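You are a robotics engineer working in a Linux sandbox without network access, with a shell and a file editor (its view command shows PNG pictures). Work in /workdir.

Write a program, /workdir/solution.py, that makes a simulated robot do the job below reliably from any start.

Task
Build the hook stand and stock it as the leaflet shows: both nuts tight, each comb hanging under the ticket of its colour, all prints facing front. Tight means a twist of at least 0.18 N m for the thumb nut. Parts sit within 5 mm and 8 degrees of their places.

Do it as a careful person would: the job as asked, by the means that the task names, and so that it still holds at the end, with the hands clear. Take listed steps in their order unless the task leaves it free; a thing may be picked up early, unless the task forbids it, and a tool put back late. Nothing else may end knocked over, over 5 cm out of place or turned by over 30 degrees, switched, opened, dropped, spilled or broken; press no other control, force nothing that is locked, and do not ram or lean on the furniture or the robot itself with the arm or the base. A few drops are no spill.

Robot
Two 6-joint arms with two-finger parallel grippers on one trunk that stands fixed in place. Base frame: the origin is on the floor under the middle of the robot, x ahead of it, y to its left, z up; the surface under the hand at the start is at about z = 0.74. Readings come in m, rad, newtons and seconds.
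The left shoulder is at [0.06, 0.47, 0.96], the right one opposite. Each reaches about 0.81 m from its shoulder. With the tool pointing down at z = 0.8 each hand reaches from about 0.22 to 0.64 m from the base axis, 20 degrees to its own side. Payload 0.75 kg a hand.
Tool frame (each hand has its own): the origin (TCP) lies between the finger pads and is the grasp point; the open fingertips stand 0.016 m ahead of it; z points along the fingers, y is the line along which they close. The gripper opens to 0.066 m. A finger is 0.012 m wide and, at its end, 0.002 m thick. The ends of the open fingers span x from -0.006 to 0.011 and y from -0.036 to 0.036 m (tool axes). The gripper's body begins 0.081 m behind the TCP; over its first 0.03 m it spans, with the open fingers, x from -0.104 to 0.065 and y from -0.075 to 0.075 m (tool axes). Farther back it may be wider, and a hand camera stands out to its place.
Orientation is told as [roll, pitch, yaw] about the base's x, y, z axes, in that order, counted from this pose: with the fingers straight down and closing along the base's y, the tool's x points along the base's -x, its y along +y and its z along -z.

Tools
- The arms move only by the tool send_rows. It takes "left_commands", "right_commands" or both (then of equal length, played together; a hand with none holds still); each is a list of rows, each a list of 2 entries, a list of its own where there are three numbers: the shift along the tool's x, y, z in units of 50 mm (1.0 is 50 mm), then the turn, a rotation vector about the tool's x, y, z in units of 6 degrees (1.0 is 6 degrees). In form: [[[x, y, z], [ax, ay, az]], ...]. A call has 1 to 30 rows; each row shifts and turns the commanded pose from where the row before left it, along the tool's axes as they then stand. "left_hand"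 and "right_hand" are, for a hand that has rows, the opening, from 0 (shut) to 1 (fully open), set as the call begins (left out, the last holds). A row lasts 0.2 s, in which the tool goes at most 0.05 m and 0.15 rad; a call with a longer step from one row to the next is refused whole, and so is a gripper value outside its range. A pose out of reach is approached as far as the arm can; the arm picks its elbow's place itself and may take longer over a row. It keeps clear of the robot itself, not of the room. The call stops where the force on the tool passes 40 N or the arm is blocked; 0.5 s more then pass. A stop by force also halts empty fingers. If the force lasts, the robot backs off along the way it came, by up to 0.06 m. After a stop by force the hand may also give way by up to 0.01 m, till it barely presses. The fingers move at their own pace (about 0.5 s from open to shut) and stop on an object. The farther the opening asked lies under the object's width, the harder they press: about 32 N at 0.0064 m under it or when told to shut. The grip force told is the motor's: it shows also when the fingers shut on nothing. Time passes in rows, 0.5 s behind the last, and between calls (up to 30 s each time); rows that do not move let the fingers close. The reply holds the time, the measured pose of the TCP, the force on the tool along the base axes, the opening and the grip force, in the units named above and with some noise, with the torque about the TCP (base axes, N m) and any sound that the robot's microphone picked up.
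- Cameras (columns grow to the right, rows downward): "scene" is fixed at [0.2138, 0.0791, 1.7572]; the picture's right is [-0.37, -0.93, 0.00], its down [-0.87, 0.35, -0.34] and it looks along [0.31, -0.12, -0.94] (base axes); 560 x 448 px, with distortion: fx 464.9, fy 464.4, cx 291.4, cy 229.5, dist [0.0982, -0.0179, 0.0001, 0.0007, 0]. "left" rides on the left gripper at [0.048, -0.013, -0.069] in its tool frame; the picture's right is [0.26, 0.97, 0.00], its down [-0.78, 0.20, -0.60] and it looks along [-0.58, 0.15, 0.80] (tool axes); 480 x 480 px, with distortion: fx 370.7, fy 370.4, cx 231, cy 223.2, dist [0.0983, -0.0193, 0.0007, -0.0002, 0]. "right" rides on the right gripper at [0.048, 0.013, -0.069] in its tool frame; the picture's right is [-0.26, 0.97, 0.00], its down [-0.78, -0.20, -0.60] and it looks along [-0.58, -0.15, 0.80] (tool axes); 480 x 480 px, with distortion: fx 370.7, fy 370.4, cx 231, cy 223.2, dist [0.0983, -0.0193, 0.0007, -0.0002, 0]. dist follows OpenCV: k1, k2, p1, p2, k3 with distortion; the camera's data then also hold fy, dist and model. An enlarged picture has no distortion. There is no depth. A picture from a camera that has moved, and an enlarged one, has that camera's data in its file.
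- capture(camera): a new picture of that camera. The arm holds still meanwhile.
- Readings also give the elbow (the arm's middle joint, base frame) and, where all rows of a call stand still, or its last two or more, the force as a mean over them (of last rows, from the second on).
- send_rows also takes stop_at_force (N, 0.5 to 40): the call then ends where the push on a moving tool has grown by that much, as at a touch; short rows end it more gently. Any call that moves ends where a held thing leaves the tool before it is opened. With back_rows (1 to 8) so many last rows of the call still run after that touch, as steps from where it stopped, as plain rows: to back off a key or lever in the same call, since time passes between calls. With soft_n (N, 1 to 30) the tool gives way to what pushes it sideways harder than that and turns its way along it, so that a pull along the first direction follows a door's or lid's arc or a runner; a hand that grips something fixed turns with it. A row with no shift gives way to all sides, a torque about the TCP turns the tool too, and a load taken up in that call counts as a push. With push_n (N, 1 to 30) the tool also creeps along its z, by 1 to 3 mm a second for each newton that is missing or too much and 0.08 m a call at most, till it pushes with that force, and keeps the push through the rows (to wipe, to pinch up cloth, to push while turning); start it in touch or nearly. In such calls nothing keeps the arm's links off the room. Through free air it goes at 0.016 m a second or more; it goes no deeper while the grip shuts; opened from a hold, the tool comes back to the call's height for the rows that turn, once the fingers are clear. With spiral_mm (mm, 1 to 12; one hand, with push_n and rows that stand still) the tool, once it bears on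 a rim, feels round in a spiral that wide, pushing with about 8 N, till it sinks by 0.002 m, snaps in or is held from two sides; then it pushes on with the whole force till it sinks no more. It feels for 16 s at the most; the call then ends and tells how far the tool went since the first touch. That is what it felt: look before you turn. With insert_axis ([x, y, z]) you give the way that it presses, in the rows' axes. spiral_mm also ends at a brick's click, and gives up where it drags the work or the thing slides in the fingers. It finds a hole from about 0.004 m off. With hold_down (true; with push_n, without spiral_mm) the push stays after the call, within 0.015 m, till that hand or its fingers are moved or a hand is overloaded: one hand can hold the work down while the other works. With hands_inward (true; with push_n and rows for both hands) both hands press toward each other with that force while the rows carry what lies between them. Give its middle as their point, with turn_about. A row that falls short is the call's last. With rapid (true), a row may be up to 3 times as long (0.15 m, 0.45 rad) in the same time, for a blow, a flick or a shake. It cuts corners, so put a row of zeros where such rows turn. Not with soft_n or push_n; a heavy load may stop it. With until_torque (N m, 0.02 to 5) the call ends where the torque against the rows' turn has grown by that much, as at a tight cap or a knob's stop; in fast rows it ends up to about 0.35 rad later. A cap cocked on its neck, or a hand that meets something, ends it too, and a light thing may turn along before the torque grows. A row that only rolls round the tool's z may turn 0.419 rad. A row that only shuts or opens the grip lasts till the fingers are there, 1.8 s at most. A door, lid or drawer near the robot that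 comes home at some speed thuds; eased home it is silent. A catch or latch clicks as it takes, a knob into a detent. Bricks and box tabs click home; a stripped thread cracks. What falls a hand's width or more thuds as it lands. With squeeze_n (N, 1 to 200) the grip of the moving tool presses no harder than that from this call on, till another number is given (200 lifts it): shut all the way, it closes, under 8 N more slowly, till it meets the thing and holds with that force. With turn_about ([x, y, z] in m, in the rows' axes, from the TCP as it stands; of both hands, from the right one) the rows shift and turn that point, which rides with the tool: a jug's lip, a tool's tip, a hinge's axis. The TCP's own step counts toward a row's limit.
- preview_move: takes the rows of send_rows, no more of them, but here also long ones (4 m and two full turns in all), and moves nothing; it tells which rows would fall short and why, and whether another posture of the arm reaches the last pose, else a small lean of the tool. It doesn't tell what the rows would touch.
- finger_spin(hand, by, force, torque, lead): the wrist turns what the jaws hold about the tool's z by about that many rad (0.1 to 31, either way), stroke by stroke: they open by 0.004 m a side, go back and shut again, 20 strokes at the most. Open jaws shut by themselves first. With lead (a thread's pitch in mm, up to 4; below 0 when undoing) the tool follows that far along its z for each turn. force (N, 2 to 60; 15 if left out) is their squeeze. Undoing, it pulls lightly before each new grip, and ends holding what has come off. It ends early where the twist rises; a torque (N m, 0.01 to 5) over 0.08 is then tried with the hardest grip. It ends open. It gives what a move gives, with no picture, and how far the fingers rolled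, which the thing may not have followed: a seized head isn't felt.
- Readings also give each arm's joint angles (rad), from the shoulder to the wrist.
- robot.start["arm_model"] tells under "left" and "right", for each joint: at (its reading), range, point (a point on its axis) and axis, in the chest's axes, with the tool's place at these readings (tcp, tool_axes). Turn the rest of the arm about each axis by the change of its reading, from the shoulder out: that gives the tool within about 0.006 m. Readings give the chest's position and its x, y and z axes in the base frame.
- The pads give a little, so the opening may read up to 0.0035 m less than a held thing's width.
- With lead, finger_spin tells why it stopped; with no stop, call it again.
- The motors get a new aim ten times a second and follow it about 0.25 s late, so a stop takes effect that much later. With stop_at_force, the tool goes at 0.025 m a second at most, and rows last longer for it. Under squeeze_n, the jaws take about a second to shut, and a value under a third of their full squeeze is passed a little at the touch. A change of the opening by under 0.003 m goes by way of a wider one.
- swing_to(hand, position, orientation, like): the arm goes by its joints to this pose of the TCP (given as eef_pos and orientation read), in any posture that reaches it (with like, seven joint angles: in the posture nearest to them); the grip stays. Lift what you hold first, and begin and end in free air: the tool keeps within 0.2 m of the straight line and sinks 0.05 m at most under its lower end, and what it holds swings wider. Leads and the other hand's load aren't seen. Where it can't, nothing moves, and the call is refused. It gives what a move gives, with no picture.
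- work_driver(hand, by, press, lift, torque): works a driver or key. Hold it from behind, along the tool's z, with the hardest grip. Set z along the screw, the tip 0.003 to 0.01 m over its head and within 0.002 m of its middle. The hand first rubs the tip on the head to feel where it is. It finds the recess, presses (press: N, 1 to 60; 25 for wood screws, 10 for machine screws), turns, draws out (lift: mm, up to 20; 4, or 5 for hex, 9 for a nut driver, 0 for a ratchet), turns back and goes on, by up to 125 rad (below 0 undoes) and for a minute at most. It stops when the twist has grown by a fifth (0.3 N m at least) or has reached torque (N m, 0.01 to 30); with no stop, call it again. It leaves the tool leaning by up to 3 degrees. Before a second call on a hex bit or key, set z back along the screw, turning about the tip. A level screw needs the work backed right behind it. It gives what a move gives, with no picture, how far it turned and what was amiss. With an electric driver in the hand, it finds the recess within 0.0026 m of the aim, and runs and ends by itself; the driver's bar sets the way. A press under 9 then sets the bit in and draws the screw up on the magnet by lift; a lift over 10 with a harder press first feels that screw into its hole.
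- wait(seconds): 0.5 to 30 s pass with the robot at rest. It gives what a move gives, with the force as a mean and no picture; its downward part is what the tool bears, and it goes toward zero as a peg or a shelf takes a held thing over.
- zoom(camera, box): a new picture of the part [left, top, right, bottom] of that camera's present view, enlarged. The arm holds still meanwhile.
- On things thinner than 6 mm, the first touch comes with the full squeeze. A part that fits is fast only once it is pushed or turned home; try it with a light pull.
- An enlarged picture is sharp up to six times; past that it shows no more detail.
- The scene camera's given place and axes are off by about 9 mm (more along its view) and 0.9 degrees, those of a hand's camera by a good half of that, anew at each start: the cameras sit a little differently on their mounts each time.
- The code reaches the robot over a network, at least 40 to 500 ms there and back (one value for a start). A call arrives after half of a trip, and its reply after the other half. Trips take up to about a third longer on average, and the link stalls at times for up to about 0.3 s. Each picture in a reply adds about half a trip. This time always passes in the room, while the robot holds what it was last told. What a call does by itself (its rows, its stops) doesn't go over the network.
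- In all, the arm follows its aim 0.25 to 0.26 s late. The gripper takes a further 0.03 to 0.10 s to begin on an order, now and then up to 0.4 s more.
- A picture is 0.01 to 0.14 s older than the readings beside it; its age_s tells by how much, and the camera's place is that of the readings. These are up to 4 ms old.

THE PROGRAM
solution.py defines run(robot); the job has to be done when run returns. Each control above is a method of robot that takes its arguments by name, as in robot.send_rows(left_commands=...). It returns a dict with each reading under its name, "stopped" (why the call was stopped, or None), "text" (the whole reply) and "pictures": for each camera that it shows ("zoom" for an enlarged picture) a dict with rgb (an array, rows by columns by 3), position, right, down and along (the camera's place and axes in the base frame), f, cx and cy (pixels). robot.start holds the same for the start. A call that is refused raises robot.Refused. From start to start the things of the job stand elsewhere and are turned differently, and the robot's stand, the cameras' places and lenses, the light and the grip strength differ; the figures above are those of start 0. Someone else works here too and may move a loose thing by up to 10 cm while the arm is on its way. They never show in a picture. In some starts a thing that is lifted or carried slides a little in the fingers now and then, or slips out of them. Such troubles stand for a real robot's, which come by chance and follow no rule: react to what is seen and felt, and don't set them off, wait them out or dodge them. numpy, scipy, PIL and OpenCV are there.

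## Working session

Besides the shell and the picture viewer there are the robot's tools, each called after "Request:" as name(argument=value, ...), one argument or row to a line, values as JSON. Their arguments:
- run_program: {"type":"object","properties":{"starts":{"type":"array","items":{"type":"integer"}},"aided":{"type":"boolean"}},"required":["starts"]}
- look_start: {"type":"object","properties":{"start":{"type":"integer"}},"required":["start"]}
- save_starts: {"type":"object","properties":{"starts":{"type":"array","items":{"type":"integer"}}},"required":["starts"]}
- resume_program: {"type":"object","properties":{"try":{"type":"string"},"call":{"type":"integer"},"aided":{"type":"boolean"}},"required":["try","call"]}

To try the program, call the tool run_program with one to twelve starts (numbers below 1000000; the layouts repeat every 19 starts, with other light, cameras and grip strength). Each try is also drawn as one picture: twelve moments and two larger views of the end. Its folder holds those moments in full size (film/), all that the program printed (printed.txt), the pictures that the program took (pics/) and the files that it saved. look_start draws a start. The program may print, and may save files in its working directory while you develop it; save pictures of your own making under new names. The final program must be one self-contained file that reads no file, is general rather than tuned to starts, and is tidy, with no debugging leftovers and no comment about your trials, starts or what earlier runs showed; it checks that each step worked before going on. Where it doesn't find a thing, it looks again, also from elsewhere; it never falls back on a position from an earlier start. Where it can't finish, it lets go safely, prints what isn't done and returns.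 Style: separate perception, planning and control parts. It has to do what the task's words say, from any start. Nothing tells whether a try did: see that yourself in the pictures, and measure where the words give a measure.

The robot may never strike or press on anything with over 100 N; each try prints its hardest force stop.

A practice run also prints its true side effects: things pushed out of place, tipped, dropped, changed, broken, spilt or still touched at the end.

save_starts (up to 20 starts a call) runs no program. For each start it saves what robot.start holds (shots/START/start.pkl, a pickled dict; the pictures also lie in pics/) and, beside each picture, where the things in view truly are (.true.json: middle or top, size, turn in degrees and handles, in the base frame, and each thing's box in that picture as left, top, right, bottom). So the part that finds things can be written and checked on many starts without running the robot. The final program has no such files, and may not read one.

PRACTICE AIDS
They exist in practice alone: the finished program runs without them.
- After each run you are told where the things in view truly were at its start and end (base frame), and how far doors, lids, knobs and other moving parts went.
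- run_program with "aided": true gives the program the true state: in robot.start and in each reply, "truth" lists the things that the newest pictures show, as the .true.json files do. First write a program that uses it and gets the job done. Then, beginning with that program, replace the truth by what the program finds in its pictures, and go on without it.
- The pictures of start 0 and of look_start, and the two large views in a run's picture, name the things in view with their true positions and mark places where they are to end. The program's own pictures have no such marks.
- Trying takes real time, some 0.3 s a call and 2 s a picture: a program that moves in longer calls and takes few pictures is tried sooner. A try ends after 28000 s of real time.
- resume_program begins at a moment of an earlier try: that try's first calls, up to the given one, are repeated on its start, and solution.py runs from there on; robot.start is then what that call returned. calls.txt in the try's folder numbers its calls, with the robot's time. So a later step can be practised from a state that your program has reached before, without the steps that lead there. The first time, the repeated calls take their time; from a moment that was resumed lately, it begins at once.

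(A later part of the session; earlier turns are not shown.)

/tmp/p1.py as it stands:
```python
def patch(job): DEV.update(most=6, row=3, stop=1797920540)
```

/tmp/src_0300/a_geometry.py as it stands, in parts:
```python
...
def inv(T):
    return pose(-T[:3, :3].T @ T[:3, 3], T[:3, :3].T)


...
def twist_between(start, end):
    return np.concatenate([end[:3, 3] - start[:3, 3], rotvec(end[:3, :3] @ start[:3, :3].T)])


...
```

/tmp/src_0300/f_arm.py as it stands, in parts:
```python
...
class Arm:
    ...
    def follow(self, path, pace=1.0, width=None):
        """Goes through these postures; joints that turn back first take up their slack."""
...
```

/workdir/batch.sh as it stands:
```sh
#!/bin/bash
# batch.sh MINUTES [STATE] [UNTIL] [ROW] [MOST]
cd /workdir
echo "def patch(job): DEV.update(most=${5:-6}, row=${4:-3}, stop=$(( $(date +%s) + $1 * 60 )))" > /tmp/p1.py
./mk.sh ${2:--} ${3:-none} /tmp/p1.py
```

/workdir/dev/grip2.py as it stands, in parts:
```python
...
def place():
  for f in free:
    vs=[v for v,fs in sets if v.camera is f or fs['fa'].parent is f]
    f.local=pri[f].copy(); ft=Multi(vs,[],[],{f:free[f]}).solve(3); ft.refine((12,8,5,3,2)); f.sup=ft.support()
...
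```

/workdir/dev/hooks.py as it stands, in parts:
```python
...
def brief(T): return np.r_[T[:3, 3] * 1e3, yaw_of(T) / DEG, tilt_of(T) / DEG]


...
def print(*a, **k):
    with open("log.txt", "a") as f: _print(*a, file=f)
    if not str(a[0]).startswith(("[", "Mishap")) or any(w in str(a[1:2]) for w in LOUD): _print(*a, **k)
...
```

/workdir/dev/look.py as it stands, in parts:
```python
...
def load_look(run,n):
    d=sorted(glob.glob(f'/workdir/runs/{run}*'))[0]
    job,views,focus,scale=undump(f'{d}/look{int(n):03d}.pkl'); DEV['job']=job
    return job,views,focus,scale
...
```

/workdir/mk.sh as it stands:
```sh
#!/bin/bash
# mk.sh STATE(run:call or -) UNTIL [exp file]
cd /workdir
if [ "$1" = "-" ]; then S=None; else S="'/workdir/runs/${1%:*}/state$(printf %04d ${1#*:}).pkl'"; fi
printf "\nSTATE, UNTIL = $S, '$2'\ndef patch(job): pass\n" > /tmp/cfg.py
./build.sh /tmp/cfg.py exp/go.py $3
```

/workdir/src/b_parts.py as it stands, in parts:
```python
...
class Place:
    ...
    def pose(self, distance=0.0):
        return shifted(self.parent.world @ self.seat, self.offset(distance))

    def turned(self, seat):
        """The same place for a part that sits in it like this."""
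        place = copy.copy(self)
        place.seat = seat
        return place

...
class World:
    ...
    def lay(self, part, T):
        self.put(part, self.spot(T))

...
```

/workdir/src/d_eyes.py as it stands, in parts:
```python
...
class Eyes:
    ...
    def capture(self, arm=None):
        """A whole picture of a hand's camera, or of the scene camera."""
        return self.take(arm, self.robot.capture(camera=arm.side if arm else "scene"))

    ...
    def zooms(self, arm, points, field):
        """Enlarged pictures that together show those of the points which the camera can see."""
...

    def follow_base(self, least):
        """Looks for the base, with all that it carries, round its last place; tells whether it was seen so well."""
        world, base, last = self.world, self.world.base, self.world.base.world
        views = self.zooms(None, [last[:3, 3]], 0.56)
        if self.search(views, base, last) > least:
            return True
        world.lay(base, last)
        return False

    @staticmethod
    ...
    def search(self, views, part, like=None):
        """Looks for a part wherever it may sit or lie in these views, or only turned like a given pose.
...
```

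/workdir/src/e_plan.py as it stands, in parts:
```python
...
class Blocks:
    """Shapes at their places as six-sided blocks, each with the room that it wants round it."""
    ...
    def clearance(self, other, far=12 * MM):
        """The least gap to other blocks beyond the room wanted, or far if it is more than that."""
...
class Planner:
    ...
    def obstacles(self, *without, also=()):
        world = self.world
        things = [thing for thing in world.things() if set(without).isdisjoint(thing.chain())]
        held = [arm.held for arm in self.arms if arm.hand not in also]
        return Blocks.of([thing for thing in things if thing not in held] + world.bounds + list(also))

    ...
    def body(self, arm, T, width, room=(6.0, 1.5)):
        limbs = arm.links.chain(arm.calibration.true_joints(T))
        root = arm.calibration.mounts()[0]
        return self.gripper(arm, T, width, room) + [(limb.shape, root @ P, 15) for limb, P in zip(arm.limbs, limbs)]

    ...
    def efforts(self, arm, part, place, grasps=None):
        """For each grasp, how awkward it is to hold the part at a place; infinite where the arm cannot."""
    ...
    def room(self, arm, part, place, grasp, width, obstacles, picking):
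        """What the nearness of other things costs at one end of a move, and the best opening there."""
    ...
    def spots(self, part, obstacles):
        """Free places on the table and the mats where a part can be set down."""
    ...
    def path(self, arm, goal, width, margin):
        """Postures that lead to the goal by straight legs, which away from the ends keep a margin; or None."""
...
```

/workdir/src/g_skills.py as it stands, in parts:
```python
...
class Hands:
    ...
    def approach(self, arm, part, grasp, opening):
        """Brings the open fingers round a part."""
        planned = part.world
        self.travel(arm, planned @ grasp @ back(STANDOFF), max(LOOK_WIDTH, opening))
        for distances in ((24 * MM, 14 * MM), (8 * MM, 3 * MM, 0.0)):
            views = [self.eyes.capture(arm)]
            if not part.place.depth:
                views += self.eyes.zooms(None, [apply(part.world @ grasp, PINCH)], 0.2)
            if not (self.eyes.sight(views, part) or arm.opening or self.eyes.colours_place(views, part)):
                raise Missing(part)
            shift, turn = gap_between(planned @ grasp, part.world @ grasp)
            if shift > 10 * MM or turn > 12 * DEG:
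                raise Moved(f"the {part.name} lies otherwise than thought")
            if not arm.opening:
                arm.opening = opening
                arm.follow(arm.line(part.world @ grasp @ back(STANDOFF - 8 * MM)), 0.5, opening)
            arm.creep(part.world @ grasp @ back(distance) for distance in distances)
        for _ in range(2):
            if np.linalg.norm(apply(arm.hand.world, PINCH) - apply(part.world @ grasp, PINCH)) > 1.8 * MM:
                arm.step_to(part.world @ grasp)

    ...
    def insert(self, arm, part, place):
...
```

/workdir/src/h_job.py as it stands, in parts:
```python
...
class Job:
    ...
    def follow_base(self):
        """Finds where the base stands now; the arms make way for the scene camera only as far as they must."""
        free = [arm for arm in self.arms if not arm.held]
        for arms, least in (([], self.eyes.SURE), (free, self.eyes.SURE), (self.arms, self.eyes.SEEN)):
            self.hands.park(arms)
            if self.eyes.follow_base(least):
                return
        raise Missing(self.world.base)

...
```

```bash
cd /workdir; grep -n -v "step err\|  path\|  width" runs/047_start114/log.txt | grep -n -i "bar" | cut -c1-260 | head -70
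```

```text
2:2:[6 6s 42r]  search2 bar 0.91 [445.7 -22.8 740.1   2.3   0. ] 4.2s
36:76:[103 176s 205r] CARRY bar right cost 7.84 width 20 open [37.8 37.8] from [445.8 -22.8 740.1   2.2   0. ] to [ 519.9 -453.1  740.    90.5    0. ] depth 0 z [-0.1  1.7 -9.8] [-1.7 -0.  -9.8] xz 0.2 strain 0.55 0.00
37:78:[106 185s 211r]  look24 x1.0 052_right:0.58/476 053_zoom:0.79/500 | bar:0.64/500 | right hand [-2.1  0.7 -0.6 -0.1  0.1 -0. ]; bar [-0.9 -0.2  0.1 -0.   0.1  0. ]; base [-0.9  0.4  0.  -0.   0.1  0. ] 1.0s
38:81:[111 190s 216r]  look25 x1.0 054_right:0.49/274 055_zoom:0.80/500 | bar:0.61/500 | right hand [ 0.7  0.4  1.5  0.2  0.1 -0.1]; bar [ 0.   0.  -0.1 -0.   0.  -0. ]; base [-0. -0.  0.  0.  0.  0.] 0.8s
39:86:[116 197s 219r]   truth hook bar [438. -27. 770.] -88.0 0 moved 19
40:88:[117 200s 222r]   truth hook bar [422. -43. 859.] -88.0 0 moved 92
41:89:[118 204s 225r]   truth hook bar [ 456. -459.  916.] 0.0 1 moved 421
42:90:[119 206s 227r]   truth hook bar [ 508. -453.  767.] 0.0 0 moved 158
43:91:[121 206s 230r]  look26 x1.0 056_right:0.49/306 057_zoom:0.93/709 | bar:0.65/408 | right hand [ 0.5 -0.7  0.3 -0.   0.1  0. ]; bar [ 0.5 -0.5 -0.3  0.9 -0.5 -0. ]; base [ 0.8 -0.6 -0.   0.   0.   0.1] 0.7s
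44:92:[122 209s 231r]   truth hook bar [ 509. -457.  765.] 0.0 1 moved 5
45:94:[123 210s 231r]   truth hook bar [ 508. -457.  757.] 0.0 1 moved 8
46:96:[124 211s 232r]   truth hook bar [ 508. -458.  754.] 0.0 1 moved 3
47:98:[125 212s 233r]   truth hook bar [ 509. -457.  752.] 0.0 1 moved 2
48:102:[133 217s 240r]  look27 x1.0 058_zoom:0.76/531 059_zoom:0.75/391 060_zoom:0.80/318 061_right:0.67/302 | bar:0.75/910 | right hand [-0.3 -0.  -1.   0.3 -0.4 -0.1]; bar [-0.8  1.  -0.1 -0.   0.2 -0.5] 0.6s
177:321:[332 508s 518r]  route bar 2.11 0.0s
178:322:[332 508s 518r] CARRY bar right cost 2.11 width 20 open [29.8 37.8] from [ 520.7 -452.1  740.1   89.9    0.2] to [436.5   0.5 888.6   0.5   0.2] depth 31 z [-3.5  0.  -9.4] [-0.   3.4 -9.4] xz 0.3 strain 0.29 0.38
179:324:[334 521s 523r]   truth hook bar [ 564. -462.  751.] 0.0 0 moved 55
180:325:[335 521s 524r]   truth hook bar [ 581. -463.  751.] 0.0 0 moved 17
181:326:[336 521s 525r]  look51 x1.0 131_right:0.49/368 132_zoom:0.67/564 | bar:0.42/500 | right hand [-0.3 -2.   2.7  0.2 -0.1 -0.1]; bar [ 3.  -6.1  0.1 -0.  -0.   0.1] 0.4s
182:327:[336 521s 526r]  look52 x3.5 131_right:0.49/368 132_zoom:0.67/564 | bar:0.42/500 | right hand [ 0.5 -0.2 -0.2  0.2 -0.  -0. ]; bar [ 3.  -6.1  0.  -0.   0.   0.1] 0.5s
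183:330:[341 526s 530r]  look53 x1.0 133_right:0.46/304 134_zoom:0.68/546 | bar:0.48/500 | right hand [ 0.4 -0.1 -1.7  0.1  0.1 -0.1]; bar [-0.2  0.1  0.2 -0.  -0.   0.1] 0.5s
184:331:[341 526s 530r]  look54 x3.5 133_right:0.50/304 134_zoom:0.69/546 | bar:0.52/500 | right hand [ 0.2  0.3 -0.6 -0.   0.1  0.3]; bar [-0.1 -0.1  0.  -0.   0.  -0. ] 0.5s
185:336:[346 534s 534r]   truth hook bar [ 581. -463.  772.] 0.0 0 moved 21
186:339:[348 541s 539r]   truth hook bar [ 461. -469. 1010.] -1.0 1 moved 95
187:340:[349 546s 543r]   truth hook bar [429. -72. 942.] -90.0 1 moved 88
189:343:[350 556s 556r]   truth hook bar [430. -70. 941.] -90.0 1 moved 2
190:344:[356 556s 566r]  look55 x1.0 135_zoom:0.58/596 136_zoom:0.69/141 137_zoom:0.62/818 138_zoom:0.55/579 139_left:0.66/1026 140_right:0.60/475 | bar:0.42/1257 base:0.75/841 | left hand [-0.3  1.1  0.2 -0.1 -0.5 -0. ]; right hand [-0.4  0.1  0.6  0.2  0.1 -
191:345:[356 556s 571r]  look56 x3.5 135_zoom:0.58/596 136_zoom:0.69/140 137_zoom:0.61/818 138_zoom:0.55/579 139_left:0.66/1026 140_right:0.60/476 | bar:0.43/1257 | right hand [-0.1 -0.3 -0.2  0.   0.  -0. ]; bar [-1.1  0.4  1.1 -1.9 -0.3 -0.7]; base [-0. -0. 
193:347:[357 568s 577r]   truth hook bar [431. -73. 932.] -90.0 2 moved 10
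194:349:[358 569s 578r]   truth hook bar [433. -73. 936.] -90.0 1 moved 4
195:351:[362 569s 583r]   truth hook bar [433. -72. 938.] -90.0 1 moved 2
196:352:[363 569s 588r]  look57 x1.0 141_zoom:0.58/598 142_zoom:0.66/155 143_zoom:0.60/840 144_zoom:0.56/610 145_right:0.63/499 | bar:0.39/1010 base:0.82/622 | left hand [ 0.3 -0.1 -0.3  0.   0.   0. ]; right hand [-0.2  0.9 -0.1 -0.1 -0.1  0.2]; bar [-0.4 -0.
197:353:[363 569s 593r]  look58 x3.5 141_zoom:0.58/596 142_zoom:0.62/154 143_zoom:0.61/839 144_zoom:0.56/612 145_right:0.63/490 | bar:0.39/1009 | left hand [ 0.2  0.   0.2 -0.   0.   0. ]; right hand [-0.3  0.  -0.1 -0.1 -0.1 -0.1]; bar [-0.4  0.9 -0.1  0.8  0
199:355:[364 579s 598r]   truth hook bar [431. -72. 940.] -90.0 2 moved 3
200:357:[365 580s 598r]   truth hook bar [432. -73. 939.] -90.0 1 moved 2
201:360:[367 582s 600r]   truth hook bar [432. -74. 944.] -90.0 2 moved 5
202:362:[368 583s 601r]   truth hook bar [433. -73. 939.] -90.0 2 moved 5
203:364:[369 584s 602r]   truth hook bar [434. -72. 940.] -90.0 2 moved 2
204:366:[370 585s 603r]   truth hook bar [432. -73. 933.] -90.0 2 moved 7
205:370:[373 588s 606r]   truth hook bar [433. -73. 931.] -90.0 2 moved 2
206:372:[374 589s 606r]   truth hook bar [433. -73. 929.] -90.0 3 moved 2
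207:375:[376 591s 608r]   truth hook bar [433. -73. 927.] -90.0 4 moved 2
208:377:[377 592s 609r]   truth hook bar [432. -72. 921.] -90.0 8 moved 6
210:380:[378 593s 610r]   truth hook bar [435. -71. 920.] -90.0 8 moved 3
212:383:[379 594s 611r]   truth hook bar [436. -68. 920.] -90.0 8 moved 3
213:386:[381 596s 613r]   truth hook bar [438. -65. 920.] -91.0 8 moved 4
214:388:[387 597s 622r]  look59 x1.0 146_zoom:0.50/601 147_zoom:0.60/177 148_zoom:0.54/796 149_zoom:0.13/610 150_right:0.52/498 | bar:0.22/1004 base:0.79/664 | left hand [-0.1 -0.7 -0.   0.  -0.   0. ]; right hand [ 0.6  0.1 -0.2  0.1  0.1  0.1]; base [ 0.   0
215:389:[387 597s 626r]  look60 x3.5 146_zoom:0.60/620 147_zoom:0.62/173 148_zoom:0.64/783 149_zoom:0.37/603 150_right:0.62/501 | bar:0.38/961 | left hand [-0.1  0.3  0.2 -0.   0.  -0. ]; right hand [ 0.7 -0.1 -0.4 -0.   0.2 -0. ]; bar [ -2.   -0.8  -2.3   1.4
218:392:[388 608s 633r]   truth hook bar [431. -72. 922.] -89.0 6 moved 10
219:394:[389 609s 634r]   truth hook bar [431. -72. 927.] -89.0 6 moved 5
220:396:[390 610s 634r]   truth hook bar [432. -72. 939.] -89.0 6 moved 12
221:398:[391 611s 635r]   truth hook bar [431. -72. 944.] -90.0 6 moved 5
222:400:[395 611s 638r]   truth hook bar [431. -72. 946.] -89.0 6 moved 2
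223:401:[397 611s 645r]  look61 x1.0 151_zoom:0.57/583 152_zoom:0.62/128 153_zoom:0.59/784 154_zoom:0.34/473 155_left:0.62/959 156_right:0.60/483 | bar:0.39/1081 base:0.76/811 | left hand [-0.  -0.1 -0.2  0.  -0.   0. ]; right hand [-0.2  0.1 -0.1 -0.1 -0.1  0
224:402:[397 611s 651r]  look62 x3.5 151_zoom:0.57/585 152_zoom:0.61/126 153_zoom:0.59/785 154_zoom:0.32/473 155_left:0.62/959 156_right:0.64/485 | bar:0.39/1081 | right hand [-0.4 -0.   0.2  0.  -0.1  0. ]; bar [-0.9 -0.  -0.8  0.2 -6.2 -0.1]; base [-0. -0.  
226:404:[398 623s 656r]   truth hook bar [432. -73. 951.] -90.0 1 moved 5
227:406:[404 623s 668r]  look63 x1.0 157_zoom:0.59/608 158_zoom:0.49/120 159_zoom:0.62/881 160_zoom:0.31/449 161_left:0.62/1003 162_right:0.60/497 | bar:0.40/1094 base:0.73/790 | left hand [ 0.3  0.4  0.3 -0.  -0.  -0. ]; right hand [ 0.3  0.4  0.5 -0.   0.   
228:407:[404 623s 673r]  look64 x3.5 157_zoom:0.59/608 158_zoom:0.49/121 159_zoom:0.62/879 160_zoom:0.31/453 161_left:0.62/1007 162_right:0.60/498 | bar:0.40/1101 | right hand [ 0.2 -0.  -0.1 -0.   0.1 -0. ]; bar [ 0.5 -0.6 -0.7  0.6 -0.3  0.9]; base [-0. -0. 
230:409:[405 635s 678r]   truth hook bar [431. -72. 943.] -90.0 1 moved 8
231:411:[406 636s 679r]   truth hook bar [432. -71. 941.] -90.0 1 moved 2
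232:413:[407 637s 680r]   truth hook bar [432. -73. 934.] -90.0 1 moved 7
233:416:[413 638s 687r]  look65 x1.0 163_zoom:0.58/595 164_zoom:0.64/119 165_zoom:0.59/822 166_zoom:0.31/344 167_right:0.63/467 | bar:0.32/862 base:0.85/532 | left hand [ 0.1 -0.2  0.2  0.   0.   0. ]; right hand [ 0.3 -0.8 -0.6  0.2  0.2 -0.1]; bar [ 0.7  0.5
234:417:[413 638s 690r]  look66 x3.5 163_zoom:0.59/593 164_zoom:0.64/120 165_zoom:0.58/822 166_zoom:0.29/346 167_right:0.62/463 | bar:0.33/863 | left hand [ 0.1  0.2  0.  -0.  -0.   0. ]; right hand [-0.   0.3 -0.2 -0.   0.  -0. ]; bar [ 0.1  0.6  0.4  0.3  0.
236:419:[414 646s 693r]   truth hook bar [430. -74. 935.] -90.0 1 moved 2
237:421:[415 647s 694r]   truth hook bar [430. -73. 932.] -91.0 1 moved 3
239:424:[416 649s 695r]   truth hook bar [429. -74. 946.] -90.0 1 moved 14
240:426:[417 650s 696r]   truth hook bar [431. -74. 941.] -90.0 1 moved 5
241:428:[418 651s 696r]   truth hook bar [431. -73. 937.] -91.0 1 moved 4
242:430:[419 652s 697r]   truth hook bar [430. -74. 935.] -91.0 1 moved 2
243:432:[420 653s 698r]   truth hook bar [430. -73. 933.] -91.0 1 moved 2
```

View /workdir/runs/047_start114/film.png

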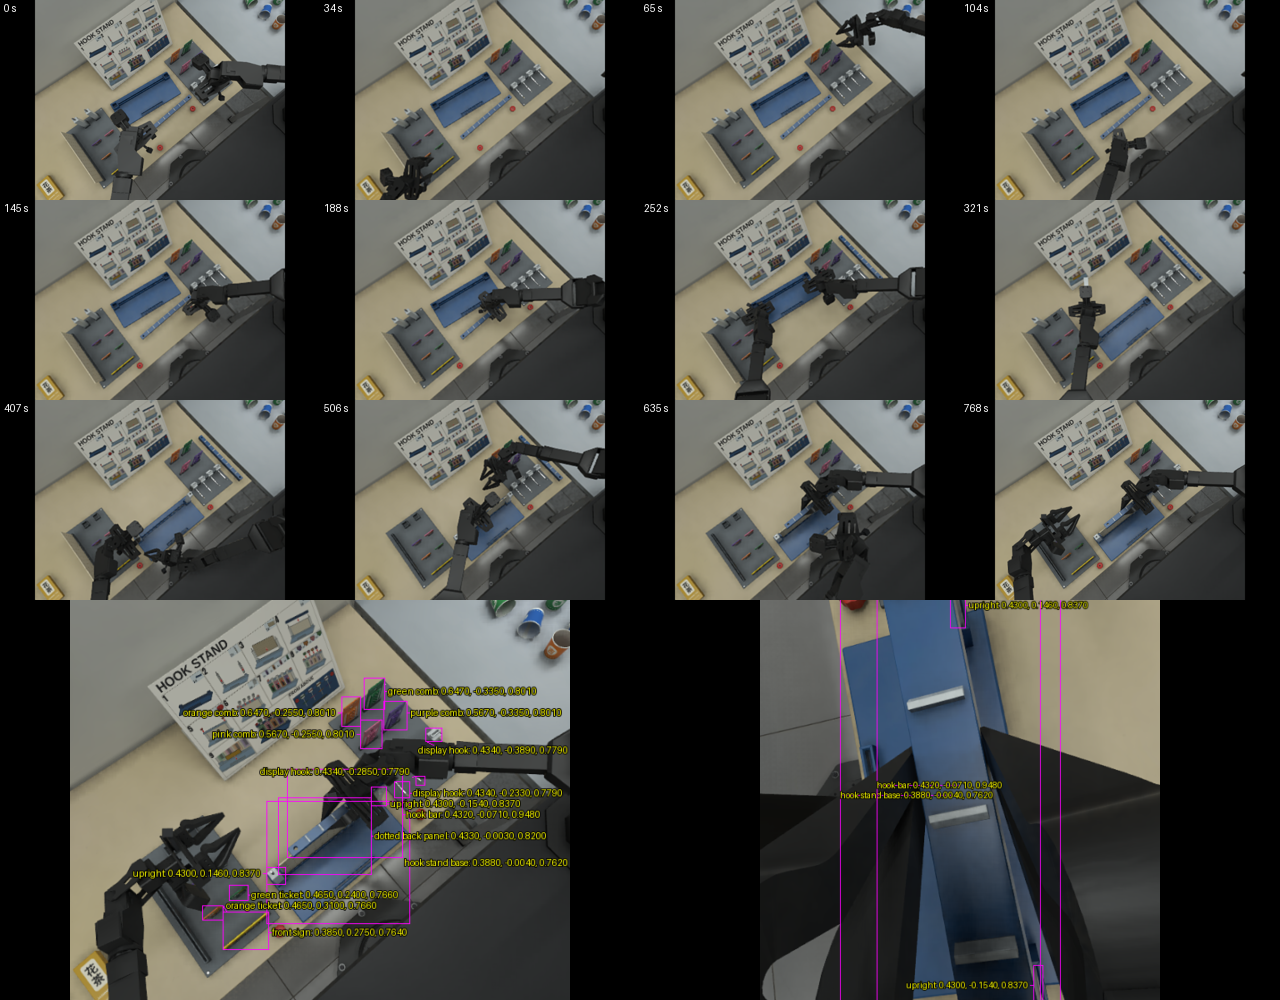

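```bash
cd /workdir; sed -n 175,400p src/c_vision.py; grep -n -i "bar" src/b_parts.py | head -20
```

```text
        self.weights = np.take_along_axis(peaks, best, 1)
        self.offsets = best + 1 - reach + np.clip((after - before) / (4 * middle - 2 * (before + after) + 1e-6), -1, 1)

    def moved(self):
        """How far across its edge each point lies now from where the picture was scanned."""
        return ((self.view.project(apply(self.thing.world, self.points)) - self.pixels) * self.across).sum(1)

    def gradient(self, frame, pivot):
        """Pixels across the edges for each unit of a twist of this frame, in the axes of its pivot."""
        sign = (frame in self.thing.chain()) - (frame in self.view.camera.chain())
        if not sign:
            return None
        T, points = self.view.camera.world, apply(self.thing.world, self.points)
        seen = (points - T[:3, 3]) @ T[:3, :3]
        flat = seen[:, :2] / seen[:, 2:]
        pull = np.column_stack([self.across, -(self.across * flat).sum(1)]) @ T[:3, :3].T
        pull *= sign * self.view.focal[0] * self.view.stretch(flat) / seen[:, 2:]
        axes = frame.world @ pivot
        return np.hstack([pull @ axes[:3, :3], cross(points - axes[:3, 3], pull) @ axes[:3, :3]])

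    def matches(self, moved, tolerance):
        """For each point: the pixels to its likeliest edge in the picture, and the trust in that."""
        errors = self.offsets - moved[:, None]
        trust = self.weights / (1 + (errors / np.reshape(tolerance, (-1, 1))) ** 2) ** 2
        best = trust.argmax(1)[:, None]
        return np.take_along_axis(errors, best, 1)[:, 0], np.take_along_axis(trust, best, 1)[:, 0]


Doubt = namedtuple("Doubt", "sizes pivot")


def doubt(shift_mm, turn_deg, pivot=np.eye(4)):
    """Standard deviations of a frame's place, along and about the axes of a pivot that is fixed in it."""
    return Doubt(np.concatenate([np.broadcast_to(shift_mm, 3) * MM, np.broadcast_to(turn_deg, 3) * DEG]), pivot)


class Fit:
    """Moves the free frames, each within its doubt, till the edges of the things lie on those in the views.

    Edges whose place in a view hangs on one of the pending frames are left out.
    """

    def __init__(self, views, subjects, scenery, free, pending=(), limit=250):
        self.views, self.subjects, self.scenery, self.limit = views, subjects, scenery, limit
        self.frames, self.pending = list(free), set(pending)
        self.doubts = np.concatenate([unsure.sizes for unsure in free.values()])
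        self.pivots = [unsure.pivot for unsure in free.values()]
        self.priors = self.state()
        self.edges, self.normal, self.seen = [], np.eye(len(self.doubts)), {}

    def state(self):
        return [frame.local.copy() for frame in self.frames]

    def restore(self, state):
        for frame, local in zip(self.frames, state):
            frame.local = local.copy()

    def sample(self):
        self.edges = []
        for view in self.views:
            things = [thing for thing in self.subjects if self.matters(view, thing)]
            if things:
                caster = Caster(view.camera.world, [thing for thing in self.scenery if self.in_sight(view, thing)])
                self.edges += [Edges(view, thing, caster, 6, self.limit) for thing in things]
        self.edges = [edges for edges in self.edges if len(edges) >= 3]
        return bool(self.edges)

    def matters(self, view, thing):
        between = set(thing.chain()) ^ set(view.camera.chain())
        return not between & self.pending and not between.isdisjoint(self.frames) and self.in_sight(view, thing)

    @staticmethod
    def in_sight(view, thing):
        corners = apply(inv(view.camera.world) @ thing.world, thing.shape.bounds)
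        low, high = view.field
        flat, depth = corners[:, :2], corners[:, 2:]
        return (depth > 0).any() and (flat > low * depth).any(0).all() and (flat < high * depth).any(0).all()

    def jacobian(self, edges):
        """Pixels across the edges for each standard deviation of each free frame."""
        result = np.zeros((len(edges), len(self.doubts)))
        for i, (frame, pivot) in enumerate(zip(self.frames, self.pivots)):
            gradient = edges.gradient(frame, pivot)
            if gradient is not None:
                result[:, 6 * i:6 * i + 6] = gradient
        return result * self.doubts

    def step(self, change):
        for frame, pivot, twist in zip(self.frames, self.pivots, (change * self.doubts).reshape(-1, 6)):
            frame.local = trued(frame.local @ pivot @ pose(twist[:3], rot(twist[3:])) @ inv(pivot))

    def drift(self):
        moves = [inv(prior @ pivot) @ frame.local @ pivot
                 for prior, frame, pivot in zip(self.priors, self.frames, self.pivots)]
        return np.concatenate([twist_between(np.eye(4), move) for move in moves]) / self.doubts

    def search(self, keep):
        """The best few changes from a coarse search, two principal directions at a time."""
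        jacobian = np.vstack([self.jacobian(edges) for edges in self.edges])
        power, axes = np.linalg.eigh(jacobian.T @ jacobian / len(jacobian))
        sizes, axes = np.sqrt(np.maximum(power[::-1], 1e-12)), axes[:, ::-1]
        reach = int(min(3.0 * np.percentile(np.linalg.norm(jacobian, axis=1), 85) + 4, 200))
        for edges in self.edges:
            edges.scan(reach)
        thin = slice(None, None, 1 + len(jacobian) // 350)
        response = np.vstack([edges.response for edges in self.edges])[thin].astype(np.float32)
        effect = (jacobian @ axes)[thin].astype(np.float32)
        rows = np.arange(len(response)) * (response.shape[1] + 2)
        beam = np.zeros((1, len(sizes)))
        for first in range(0, 6, 2):
            if sizes[first] < 1.0:
                break
            slack = max(1.2, 0.6 * np.linalg.norm(sizes[first + 2:]), sizes[first] / 12)
            table = cv2.dilate(response, np.ones((1, 2 * int(slack) + 1), np.uint8))
            table = cv2.GaussianBlur(table, (0, 1), slack / 2)
            table = np.pad(table - 0.6 * table.mean(1, keepdims=True), ((0, 0), (1, 1)))
            counts = [int(min(3 * sizes[k] / slack, 30)) for k in (first, first + 1)]
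            grid = np.array(list(itertools.product(*(np.linspace(-3, 3, 2 * n + 1) * (n > 0) for n in counts))))
            trials = np.repeat(beam, len(grid), 0)
            trials[:, first:first + 2] = np.tile(grid, (len(beam), 1))
            columns = trials[:, :first + 2].astype(np.float32) @ effect[:, :first + 2].T + reach + 2.5
            scores = table.ravel()[rows + np.clip(columns, 0, table.shape[1] - 1).astype(np.int32)].mean(1)
            scores -= 0.004 * (trials ** 2).sum(1)
            beam = []
            while len(beam) < keep + 2 and scores.max() > -9:
                beam.append(trials[scores.argmax()])
                scores[np.linalg.norm((trials - beam[-1]) * sizes, axis=1) < 2 * slack] = -99
            beam = np.array(beam)
        return beam[:keep] @ axes.T

    def refine(self, tolerances):
        """Gauss-Newton steps with ever stricter matches; gives the share of edge points that were found."""
        if not self.sample():
            return 0.0
        for edges in self.edges:
            edges.scan(2 * tolerances[0] + 2)
        jacobians = [self.jacobian(edges) for edges in self.edges]
        for tolerance in tolerances:
            self.normal, pull = np.eye(len(self.doubts)), -self.drift()
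            for edges, jacobian in zip(self.edges, jacobians):
                errors, trust = edges.matches(edges.moved(), np.hypot(tolerance, 0.2 * MM * edges.scale))
                weighted = jacobian.T * trust / (edges.variance + (tolerance / 3) ** 2)
                self.normal += weighted @ jacobian
                pull += weighted @ errors
            self.step(np.linalg.solve(self.normal, pull))
        return self.support()

    def solve(self, tries=3):
        """Refines the best changes of the search and keeps the best; hiding edges from view earns nothing."""
        if not self.sample():
            return self
        start, count, results = self.state(), self.count(), []
        for change in self.search(tries):
            self.restore(start)
            self.step(change)
            support = self.refine((5, 4, 3, 2, 1.5)) * min(self.count() / count, 1) ** 0.5
            results.append((support - 0.003 * (self.drift() ** 2).sum(), self.state()))
            if support > 0.75:
                break
        self.restore(max(results, key=lambda result: result[0])[1])
        self.refine((2.5, 1.5, 1.2, 1.0))
        return self

    def chosen(self, thing, view):
        return [edges for edges in self.edges if thing in (None, edges.thing) and view in (None, edges.view)]

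    def support(self, thing=None, view=None):
        """Share of the edge points (of one thing, in one view) that lie on a fitting edge in the pictures."""
        trust = [edges.matches(edges.moved(), np.hypot(2.5, 0.5 * MM * edges.scale))[1]
                 for edges in self.chosen(thing, view)]
        return float(np.minimum(np.concatenate(trust) * 1.4, 1).mean()) if trust else 0.0

    def count(self, thing=None, view=None):
        return sum(map(len, self.chosen(thing, view)))

    def foresee(self):
        """What these views would tell if their edges showed as they should."""
        self.sample()
        information = np.zeros_like(self.normal)
        for edges in self.edges:
            jacobian = self.jacobian(edges)
            information += (jacobian.T * np.minimum(edges.strength, 0.6) / (edges.variance + 1)) @ jacobian
        return information

    def spread(self, thing, other, point):
        """Standard deviations of the place of a point of one thing against another (base axes)."""
        effect = np.zeros((6, len(self.doubts)))
        for i, (frame, pivot) in enumerate(zip(self.frames, self.pivots)):
            T = frame.world @ pivot
            block = np.kron(np.eye(2), T[:3, :3])
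            block[:3, 3:] = cross(T[:3, :3].T, apply(thing.world, point) - T[:3, 3]).T
            effect[:, 6 * i:6 * i + 6] = block * ((frame in thing.chain()) - (frame in other.chain()))
        effect *= self.doubts
        return np.sqrt(np.diag(effect @ np.linalg.solve(self.normal, effect.T)))


def fit_in_turn(views, subjects, scenery, free, order):
    """Finds some of the free frames one after the other, and then fits them all together."""
    together = Fit(views, subjects, scenery, free)
    for i, frame in enumerate(order):
        Fit(views, subjects, scenery, {frame: free[frame]}, order[i + 1:]).solve()
    together.refine((3, 2, 1.5, 1.2, 1.0))
    return together


# ======================================================================================
# Perception: finding a thing by its colour and outline
# ======================================================================================

def tones(rgb):
    """Colours as a complex number whose angle is the hue and whose size is the depth of the colour."""
    red, green, blue = np.moveaxis(np.log(np.asarray(rgb, np.float32) + 12), -1, 0)
    return (red - green) / 2 ** 0.5 + 1j * (red + green - 2 * blue) / 6 ** 0.5


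def colour_gain(view, scenery):
    """What the picture's channels must be multiplied by to show the known things in their own colours."""
    grid = np.stack(np.meshgrid(*(np.linspace(3, size - 4, 30) for size in view.size)), -1)
    _, expected = Caster(view.camera.world, scenery).cast(view.flats(grid.reshape(-1, 2)))
    known = (expected.mean(1) > 70) & (expected != ROOM_GREY).any(1)
    seen = view.sample(grid).reshape(-1, 3)[known] + 1
    return np.median(expected[known] / seen, 0) if known.sum() > 20 else np.ones(3)


def likeness(rgb, colour):
    """From -1 to 1: whether each pixel has this colour rather than another of the kit or the table."""
17:POST_LENGTH, STUD_TOP, BAR_HEIGHT = 135.0, 166.0, 20.0
47:def bar_shape():
50:    holes = [(circle(4.4, (0, y, BAR_HEIGHT))[::-1], UP, (30, 45, 60)) for y in (POST_Y, -POST_Y)]
51:    return Shape([box(span(9.9), span(164), (0, BAR_HEIGHT), BLUE)] + ribs, holes)
123:    "base": base_shape(), "bar": bar_shape(), "nut": nut_shape(), "hook": hook_shape(),
162:    "bar": Kind([Site((0, y, 12), X, 19.8, 0.0) for y in (-34, 0, 34)], [(0, POST_Y, 0), (0, -POST_Y, 0)], 2, 1.5),
261:    NAMES = ["base", "upright", "upright", "panel", "bar", "nut", "nut", "hook", "hook", "hook", "hook",
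263:    STEPS = ["base", "upright", "panel", "bar", "nut", "hook", "comb", "ticket", "sign"]
288:        above = {"upright": "bar", "panel": "bar", "bar": "nut"}.get(part.kind) if part.parent is self.base else None
348:        if kind in ("upright", "panel", "bar"):
352:                "bar": [Place(base, at(POST_X, 0, PLATE_TOP + POST_LENGTH), STUD_TOP - POST_LENGTH)],
354:        carrier = {"nut": "upright", "hook": "bar", "comb": "hook", "ticket": "hook"}[kind]
357:            seat, depth = at(0, 0, POST_LENGTH + BAR_HEIGHT), STUD_TOP - POST_LENGTH - BAR_HEIGHT
361:            return [carriers[0] and Place(carriers[0], at(0, y, BAR_HEIGHT), 12, way) for y in SEATS.values()]
```

```bash
cd /workdir; cat dev/look.py; grep -h "look.*| bar:" runs/04[3-7]*/log.txt | sed 's/.*x\([0-9.]*\) .*| bar:\([0-9.]*\).*/\1 \2/' | sort | awk '{printf "%s:%s ", $1,$2}'
```

```text
"""python3 dev/look.py RUN N [N...]: redo measurement N and draw it"""
from base0 import *
globals().update({k:v for k,v in dev().items() if k[:2]!='__'})
def load_look(run,n):
    d=sorted(glob.glob(f'/workdir/runs/{run}*'))[0]
    job,views,focus,scale=undump(f'{d}/look{int(n):03d}.pkl'); DEV['job']=job
    return job,views,focus,scale
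if __name__=='__main__':
    ims=[]
    for n in sys.argv[2:]:
        job,views,focus,scale=load_look(sys.argv[1],n)
        if scale is None:
            job.eyes.search(views,focus); fit=Fit(views,job.world.things()[1:],job.eyes.scenery(),{v.camera:doubt(1e-3,1e-3) for v in views}); fit.refine((1,))
        else: fit=job.eyes.measure(views,focus,scale)
        ims+=[draw(v,fit.edges) for v in views]
    sheet(ims,'pics/a.png',min(4,len(ims)) if len(ims)!=6 else 3)
1.0:0.00 1.0:0.01 1.0:0.22 1.0:0.32 1.0:0.32 1.0:0.36 1.0:0.36 1.0:0.37 1.0:0.37 1.0:0.38 1.0:0.38 1.0:0.39 1.0:0.39 1.0:0.40 1.0:0.42 1.0:0.42 1.0:0.48 1.0:0.50 1.0:0.52 1.0:0.52 1.0:0.53 1.0:0.53 1.0:0.54 1.0:0.54 1.0:0.54 1.0:0.54 1.0:0.55 1.0:0.55 1.0:0.56 1.0:0.56 1.0:0.56 1.0:0.56 1.0:0.56 1.0:0.56 1.0:0.57 1.0:0.57 1.0:0.57 1.0:0.58 1.0:0.58 1.0:0.58 1.0:0.58 1.0:0.58 1.0:0.58 1.0:0.58 1.0:0.60 1.0:0.60 1.0:0.60 1.0:0.60 1.0:0.61 1.0:0.61 1.0:0.61 1.0:0.61 1.0:0.62 1.0:0.62 1.0:0.62 1.0:0.62 1.0:0.63 1.0:0.63 1.0:0.63 1.0:0.63 1.0:0.63 1.0:0.63 1.0:0.64 1.0:0.64 1.0:0.64 1.0:0.64 1.0:0.64 1.0:0.64 1.0:0.64 1.0:0.65 1.0:0.65 1.0:0.65 1.0:0.65 1.0:0.65 1.0:0.65 1.0:0.65 1.0:0.65 1.0:0.65 1.0:0.66 1.0:0.66 1.0:0.66 1.0:0.66 1.0:0.66 1.0:0.66 1.0:0.66 1.0:0.66 1.0:0.66 1.0:0.66 1.0:0.67 1.0:0.67 1.0:0.67 1.0:0.67 1.0:0.67 1.0:0.67 1.0:0.67 1.0:0.67 1.0:0.67 1.0:0.68 1.0:0.68 1.0:0.68 1.0:0.68 1.0:0.68 1.0:0.68 1.0:0.68 1.0:0.68 1.0:0.68 1.0:0.68 1.0:0.68 1.0:0.68 1.0:0.68 1.0:0.68 1.0:0.69 1.0:0.69 1.0:0.69 1.0:0.69 1.0:0.69 1.0:0.69 1.0:0.69 1.0:0.69 1.0:0.69 1.0:0.69 1.0:0.70 1.0:0.70 1.0:0.71 1.0:0.71 1.0:0.71 1.0:0.72 1.0:0.72 1.0:0.73 1.0:0.73 1.0:0.73 1.0:0.73 1.0:0.73 1.0:0.73 1.0:0.74 1.0:0.74 1.0:0.74 1.0:0.75 1.0:0.75 1.0:0.75 1.0:0.76 1.0:0.76 1.0:0.77 1.0:0.77 3.5:0.01 3.5:0.03 3.5:0.31 3.5:0.33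 3.5:0.36 3.5:0.37 3.5:0.37 3.5:0.37 3.5:0.38 3.5:0.38 3.5:0.38 3.5:0.39 3.5:0.39 3.5:0.40 3.5:0.42 3.5:0.43 3.5:0.52 3.5:0.52 3.5:0.52 3.5:0.53 3.5:0.53 3.5:0.53 3.5:0.54 3.5:0.55 3.5:0.55 3.5:0.56 3.5:0.57 3.5:0.58 3.5:0.58 3.5:0.65 3.5:0.66 3.5:0.66 3.5:0.66 3.5:0.68 3.5:0.68 3.5:0.68 3.5:0.68 
```

```bash
cd /workdir; ls runs/047_start114/state* | tail -8 | tr '\n' ' '; cat exp/go.py; sed -n 400,469p src/c_vision.py; sed -n 47,51p src/b_parts.py; sed -n 328,338p runs/047_start114/calls.txt | cut -c1-120
```

```text
runs/047_start114/state0095.pkl runs/047_start114/state0103.pkl runs/047_start114/state0133.pkl runs/047_start114/state0141.pkl runs/047_start114/state0188.pkl runs/047_start114/state0224.pkl runs/047_start114/state0267.pkl runs/047_start114/state0332.pkl 

def run(robot):
    job = begin(robot, STATE)
    patch(job)
    advance = Job.advance

    def stepping(self):
        if self.surveyed and not self.uncalibrated and not (self.move and self.move.arm.held):
            kind = next(self.open_places(), ['end'])[0]
            if kind == UNTIL and (kind != 'upright' or self.hands.near(self.world.base.world, self.planner.base_goal())): raise Halt()
        if time.time() > DEV.get('stop', 1e99): raise Halt()
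        more = advance(self)
        checkpoint()
        return more
    Job.advance = stepping
    try:
        job.work()
        job.leave()
        verdict(job)
    except Halt:
        print('halted at', next(job.open_places(), ['end'])[0], 'call', DEV['calls'])
    except Exception as t:
        print("FAILED", repr(t), [f"{f.name}:{f.lineno}" for f in traceback.extract_tb(t.__traceback__) if f.name not in ("_", "<lambda>")][-5:])
    print("real", round(time.time() - DEV["t0"]), "cpu", round(time.process_time()))
    """From -1 to 1: whether each pixel has this colour rather than another of the kit or the table."""
    seen, own, light = tones(rgb), tones(colour), np.mean(rgb, -1)
    if abs(own) < 0.1:
        return np.clip(np.minimum((0.13 - np.abs(seen)) / 0.04, (light - 140) / 20), -1, 1)
    rival = np.min([np.abs(np.angle(seen / tones(paint))) for paint in PALETTE if paint != colour], 0)
    least = min(0.5 if abs(np.angle(own / tones(WOOD))) < 0.9 else 0.1, 0.6 * abs(own))
    tests = (rival - np.abs(np.angle(seen / own))) / 0.1, (np.abs(seen) - least) / 0.05, (light - 25) / 10
    return np.clip(np.min(tests, 0), -1, 1)


def silhouette(view, placed, corner=(0, 0), size=None, scale=1.0):
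    """A mask of where these (shape, pose) pairs lie in a window of the view."""
    mask = np.zeros(tuple(view.size if size is None else size)[::-1], np.uint8)
    to_camera = inv(view.camera.world)
    for shape, T in placed:
        hulls = apply(to_camera @ T, shape.hulls)
        for hull in hulls[(hulls[..., 2] > 0.02).all(1)]:
            outline = (view.pixels(hull[:, :2] / hull[:, 2:]) * scale - corner).clip(-4000, 4000)
            cv2.fillConvexPoly(mask, cv2.convexHull(np.int32(outline * 16)), 1, shift=4)
    return mask


def template(view, shape, T, corner, half, scale):
    """Where a shape should show its colour in a window of the view; white shows only on the faces that are lit."""
    mask = np.float32(silhouette(view, [(shape, T)], corner, (2 * half, 2 * half), scale))
    if abs(tones(shape.colour)) < 0.1:
        flat = view.flats((np.column_stack([columns, rows]) + corner) / scale)
        depth, colour = Caster(view.camera.world, [Frame("", T, None, shape)]).cast(flat)
        mask[rows, columns] = (depth < 8) & (colour.mean(1) > 0.8 * np.mean(shape.colour))
    return mask


def blobs(view, evidence, shape):
    """The pixels in the middle of the largest patches of evidence that could be this shape."""
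    gap = 1 + 2 * int(0.04 * shape.radius * view.focal[0] / (view.camera.world[2, 3] - TABLE_HEIGHT))
    patches = cv2.morphologyEx(np.uint8(cv2.blur(evidence, (3, 3)) > 0.3), cv2.MORPH_CLOSE, np.ones((gap, gap)))
    _, _, boxes, middles = cv2.connectedComponentsWithStats(patches)
    depths = apply(inv(view.camera.world), view.on_level(middles, TABLE_HEIGHT + 10 * MM))[:, 2]
    shares = boxes[:, 2:4].max(1) * depths / view.focal[0] / shape.radius
    return [middles[k] for k in 1 + np.argsort(-boxes[1:, 4])[:4] if shares[k] > 0.25]


def sightings(view, evidence, shape, lies, ground, count=4):
    """The likeliest poses of a shape that lies on the ground in one of these ways, with their scores."""
    found = []
    for blob in blobs(view, evidence, shape):
        spot = view.on_level(blob, TABLE_HEIGHT + 10 * MM)
        pixels = shape.radius * view.focal[0] / apply(inv(view.camera.world), spot)[2]
        scale = min(1.0, 50 / pixels)
        half, middle = int(pixels * scale * 1.5) + 6, np.round(blob * scale).astype(int)
        small = cv2.resize(evidence, None, fx=scale, fy=scale, interpolation=cv2.INTER_AREA)
        window = np.pad(small, 2 * half + 2)[middle[1] + 2:, middle[0] + 2:][:4 * half, :4 * half] + 0.15
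        for lie, yaw in itertools.product(lies, range(0, 360, 4 if shape.radius > 0.1 else 12)):
            T = pose((*spot[:2], ground(spot)), about_z(yaw * DEG)) @ lie
            mask = template(view, shape, T, middle - half, half, scale)
            _, score, _, best = cv2.minMaxLoc(cv2.matchTemplate(window, mask, cv2.TM_CCORR))
            there = view.on_level(blob + (np.array(best) - half) / scale, spot[2])
            if score > 0.15 * mask.sum() > 0:
                found.append((score ** 2 / mask.sum() / scale ** 2, shifted(T, there - spot)))
    return distinct(found, count, 0.02, 0.3)


def distinct(scored, count, shift, turn):
    """The best few of these scored poses that differ from each other by a shift or a turn."""
    chosen = []
    for _, T in sorted(scored, key=lambda entry: -entry[0]):
        if len(chosen) < count and all(np.greater(gap_between(T, other), (shift, turn)).any() for other in chosen):
            chosen.append(T)
    return chosen
def bar_shape():
    ribs = [prism([(y - 1.5, 20), (y + 1.5, 20), (y + 1.5, 21.2), (y + 0.4, 23), (y - 0.4, 23), (y - 1.5, 21.2)],
                  0, span(9), STEEL) for y in RIBS]
    holes = [(circle(4.4, (0, y, BAR_HEIGHT))[::-1], UP, (30, 45, 60)) for y in (POST_Y, -POST_Y)]
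    return Shape([box(span(9.9), span(164), (0, BAR_HEIGHT), BLUE)] + ribs, holes)
328 508.9 s zoom
329 509.3 s capture
330 509.7 s zoom
331 510.1 s zoom
332 510.5 s zoom
333 519.4 s send_rows
334 521.4 s send_rows
335 521.6 s capture
336 522.0 s zoom
337 524.1 s send_rows
338 525.1 s send_rows
```

```bash
cd /workdir; python3 - <<'E'
import sys; sys.path.insert(0,'dev'); from sub import *
sub('src/d_eyes.py', '''    def follow_base(self, least):
        """Looks for the base, with all that it carries, round its last place; tells whether it was seen so well."""
        world, base, last = self.world, self.world.base, self.world.base.world
        views = self.zooms(None, [last[:3, 3]], 0.56)
        if self.search(views, base, last) > least:
            return True
        world.lay(base, last)
        return False
''', '''    def follow(self, part, least):
        """Looks for a long loose part, with all that it carries, round its last place; tells whether it was seen so well."""
        last = part.world
        if self.search(self.zooms(None, [last[:3, 3]], 0.56), part, last) > least:
            return True
        self.world.lay(part, last)
        return False
''')
sub('src/h_job.py', "self.eyes.follow_base(least)", "self.eyes.follow(self.world.base, least)")
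sub('src/g_skills.py', '''        """Brings the open fingers round a part."""
''', '''        """Brings the open fingers round a part. From close by, a long part looks the same when it is shifted along."""
''')
sub('src/g_skills.py', '''            views = [self.eyes.capture(arm)]
            if not part.place.depth:
''', '''            if not part.place.depth and part.shape.radius > 0.1:
                self.eyes.follow(part, self.eyes.SURE)
            views = [self.eyes.capture(arm)]
            if not part.place.depth:
''')
E
grep -n "follow_base" src/*.py dev/*.py | cut -c1-100; grep -v "step err\|  path\|  width\|truth" runs/047_start114/log.txt | tail -12 | cut -c1-330
```

```text
src/h_job.py:43:    def follow_base(self):
src/h_job.py:56:            self.follow_base()
src/h_job.py:174:        self.follow_base()
src/h_job.py:188:            self.follow_base()
dev/dry.py:35:def follow_base(self,least):
dev/dry.py:39:Eyes.follow_base=follow_base
dev/t_fb.py:12:    print(run,f[-14:],e.follow_base(),brief(b.world),[p.name for p in job.world.known
dev/t_fb.py:15:        job.world.lay(b,twisted(T,np.array([d*np.cos(a),d*np.sin(a),0,0,0,y*DEG]))); 
dev/t_fb.py:27:        job.world.lay(b,twisted(T,np.array([d*np.cos(a),d*np.sin(a),0,0,0,y*DEG]))); 
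[497 755s 844r]  look80 x3.5 200_zoom:0.55/605 201_zoom:0.65/109 202_zoom:0.41/745 203_zoom:0.35/316 204_right:0.63/426 | bar:0.37/825 | left hand [ 0.1  0.1 -0.3 -0.   0.  -0. ]; right hand [-0.  -0.  -0.3  0.  -0.   0. ]; bar [ 0.1 -0.1 -0.2  0.2 -0.2  0.1]; base [ 0.   0.  -0.1 -0.   0.  -0. ] 2.5s
[497 755s 844r]   watch: s 34.3 off [ 3.1  0.9  1.9  3.7  0.9 -1.7] turn 1.0 spread [2.4 2.1 3.7 1.  2.5 0.8]
[498 764s 848r] TROUBLE Trouble('the bar does not go in') ['carry:2835', 'carry:2674', 'deliver:2657', 'insert:2556']
Mishap: the bar does not go in.
[500 765s 851r]  search81 base 0.79 [394.3   0.3 740.1   0.3   0.1] 1.1s
[500 765s 852r] TROUBLE Trouble('there is no place to put the bar down') ['work:2912', 'stepping:3201', 'advance:2878', 'unloading:1701']
Mishap: there is no place to put the bar down.
[501 765s 855r]  search82 base 0.81 [394.3   0.3 740.3   0.3   0.1] 1.3s
[501 765s 856r] TROUBLE Trouble('there is no place to put the bar down') ['work:2912', 'stepping:3201', 'advance:2878', 'unloading:1701']
Mishap: there is no place to put the bar down.
halted at bar call 501
real 856 cpu 222
```

```bash
cd /workdir; sed -n 30,42p dev/dry.py; cat > /tmp/w/u1.py <<'E'
import sys,re,time; sys.path.insert(0,'/workdir/dev')
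from look import *
job,views,focus,scale=load_look('047_start114',82)
job.eyes.search(views,focus)
pl=job.planner; m=job.move; part,arm=m.part,m.arm
print(twist_between(m.grasp, inv(part.local))*U, pl.reserved)
obst,grasp=pl.obstacles(part),inv(part.local)
sp=pl.spots(part,obst); print(len(sp))
for name,places in (('own',[m.place]),('spots',sp)):
    places=[p.turned(p.seat@t) for p in places for t in part.turns]
    ef=np.array([pl.efforts(arm,part,p,grasp[None])[0] for p in places]); print(name,np.isfinite(ef).sum())
    for k in np.argsort(ef)[:min(6,np.isfinite(ef).sum())]:
        p=places[k]
        print(brief(p.pose()),ef[k],pl.room(arm,part,p,grasp,m.width,obst,False), [round(1e3*Blocks(pl.body(arm,p.pose(s)@grasp,m.width)).clearance(obst),1) for s in p.marks])
E
cd dev; python3 /tmp/w/u1.py
```

```text
Hands.grip=grip2
class F:
    def __init__(s,focus): s.seen={p:.8 for p in focus}
    def spread(s,*a): return np.zeros(6)
DEV['fit']=F([])
def follow_base(self,least):
    if seed is not None and self.world.load(self.world.base) and rng.random()<.15:
        b=self.world.base; d=np.array([rng.uniform(0,.09),rng.uniform(-.02,.02),0,0,0,rng.normal()*.1]); self.world.lay(b,twisted(j.planner.base_goal(),d)); LOG.append('FAULT base moved')
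    return True
Eyes.follow_base=follow_base
def sight(self,views,part,carrier=None,or_at=None):
    if W.get('drop') is part: return False
    return not (seed is not None and rng.random()<.01)
[0 0s 2r]  search1 base 0.8 [394.29   0.26 740.13   0.37   0.05] 1.7s
[ 0.36 -2.43 -4.88 21.9  -0.99  0.19] []
15
own 1
[437.17   0.64 889.11   0.37   0.05] 0.24012042086420837 (inf, 0.0) [np.float64(-20.5), 12.0]
spots 5
[ 518.17 -245.12  740.      0.47    0.  ] 0.24053000280865616 (inf, 0.0) [np.float64(-23.6), np.float64(-24.2)]
[ 518.46 -280.11  740.      0.47    0.  ] 0.24053000280865755 (inf, 0.0) [np.float64(-23.7), np.float64(-24.2)]
[ 518.75 -315.11  740.      0.47    0.  ] 0.24053000280865755 (inf, 0.0) [np.float64(-14.4), np.float64(-7.3)]
[ 518.75 -315.11  740.   -179.53    0.  ] 1.4905082964217862 (inf, 0.0) [np.float64(-28.8), np.float64(-26.3)]
[516.16  -0.12 740.     0.47   0.  ] 2.2389400984131314 (inf, 0.0) [np.float64(-16.9), np.float64(-10.7)]
```

```bash
cd /workdir; python3 - <<'E'
import sys; sys.path.insert(0,'dev'); from sub import *
sub('dev/dry.py', "def follow_base(self,least):\n    if seed is not None and", "def follow_base(self,part,least):\n    if part is self.world.base and seed is not None and")
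sub('dev/dry.py', "Eyes.follow_base=follow_base", "Eyes.follow=follow_base")
E
./batch.sh 30 047_start114:332 nut
```

```text
(no output)
```

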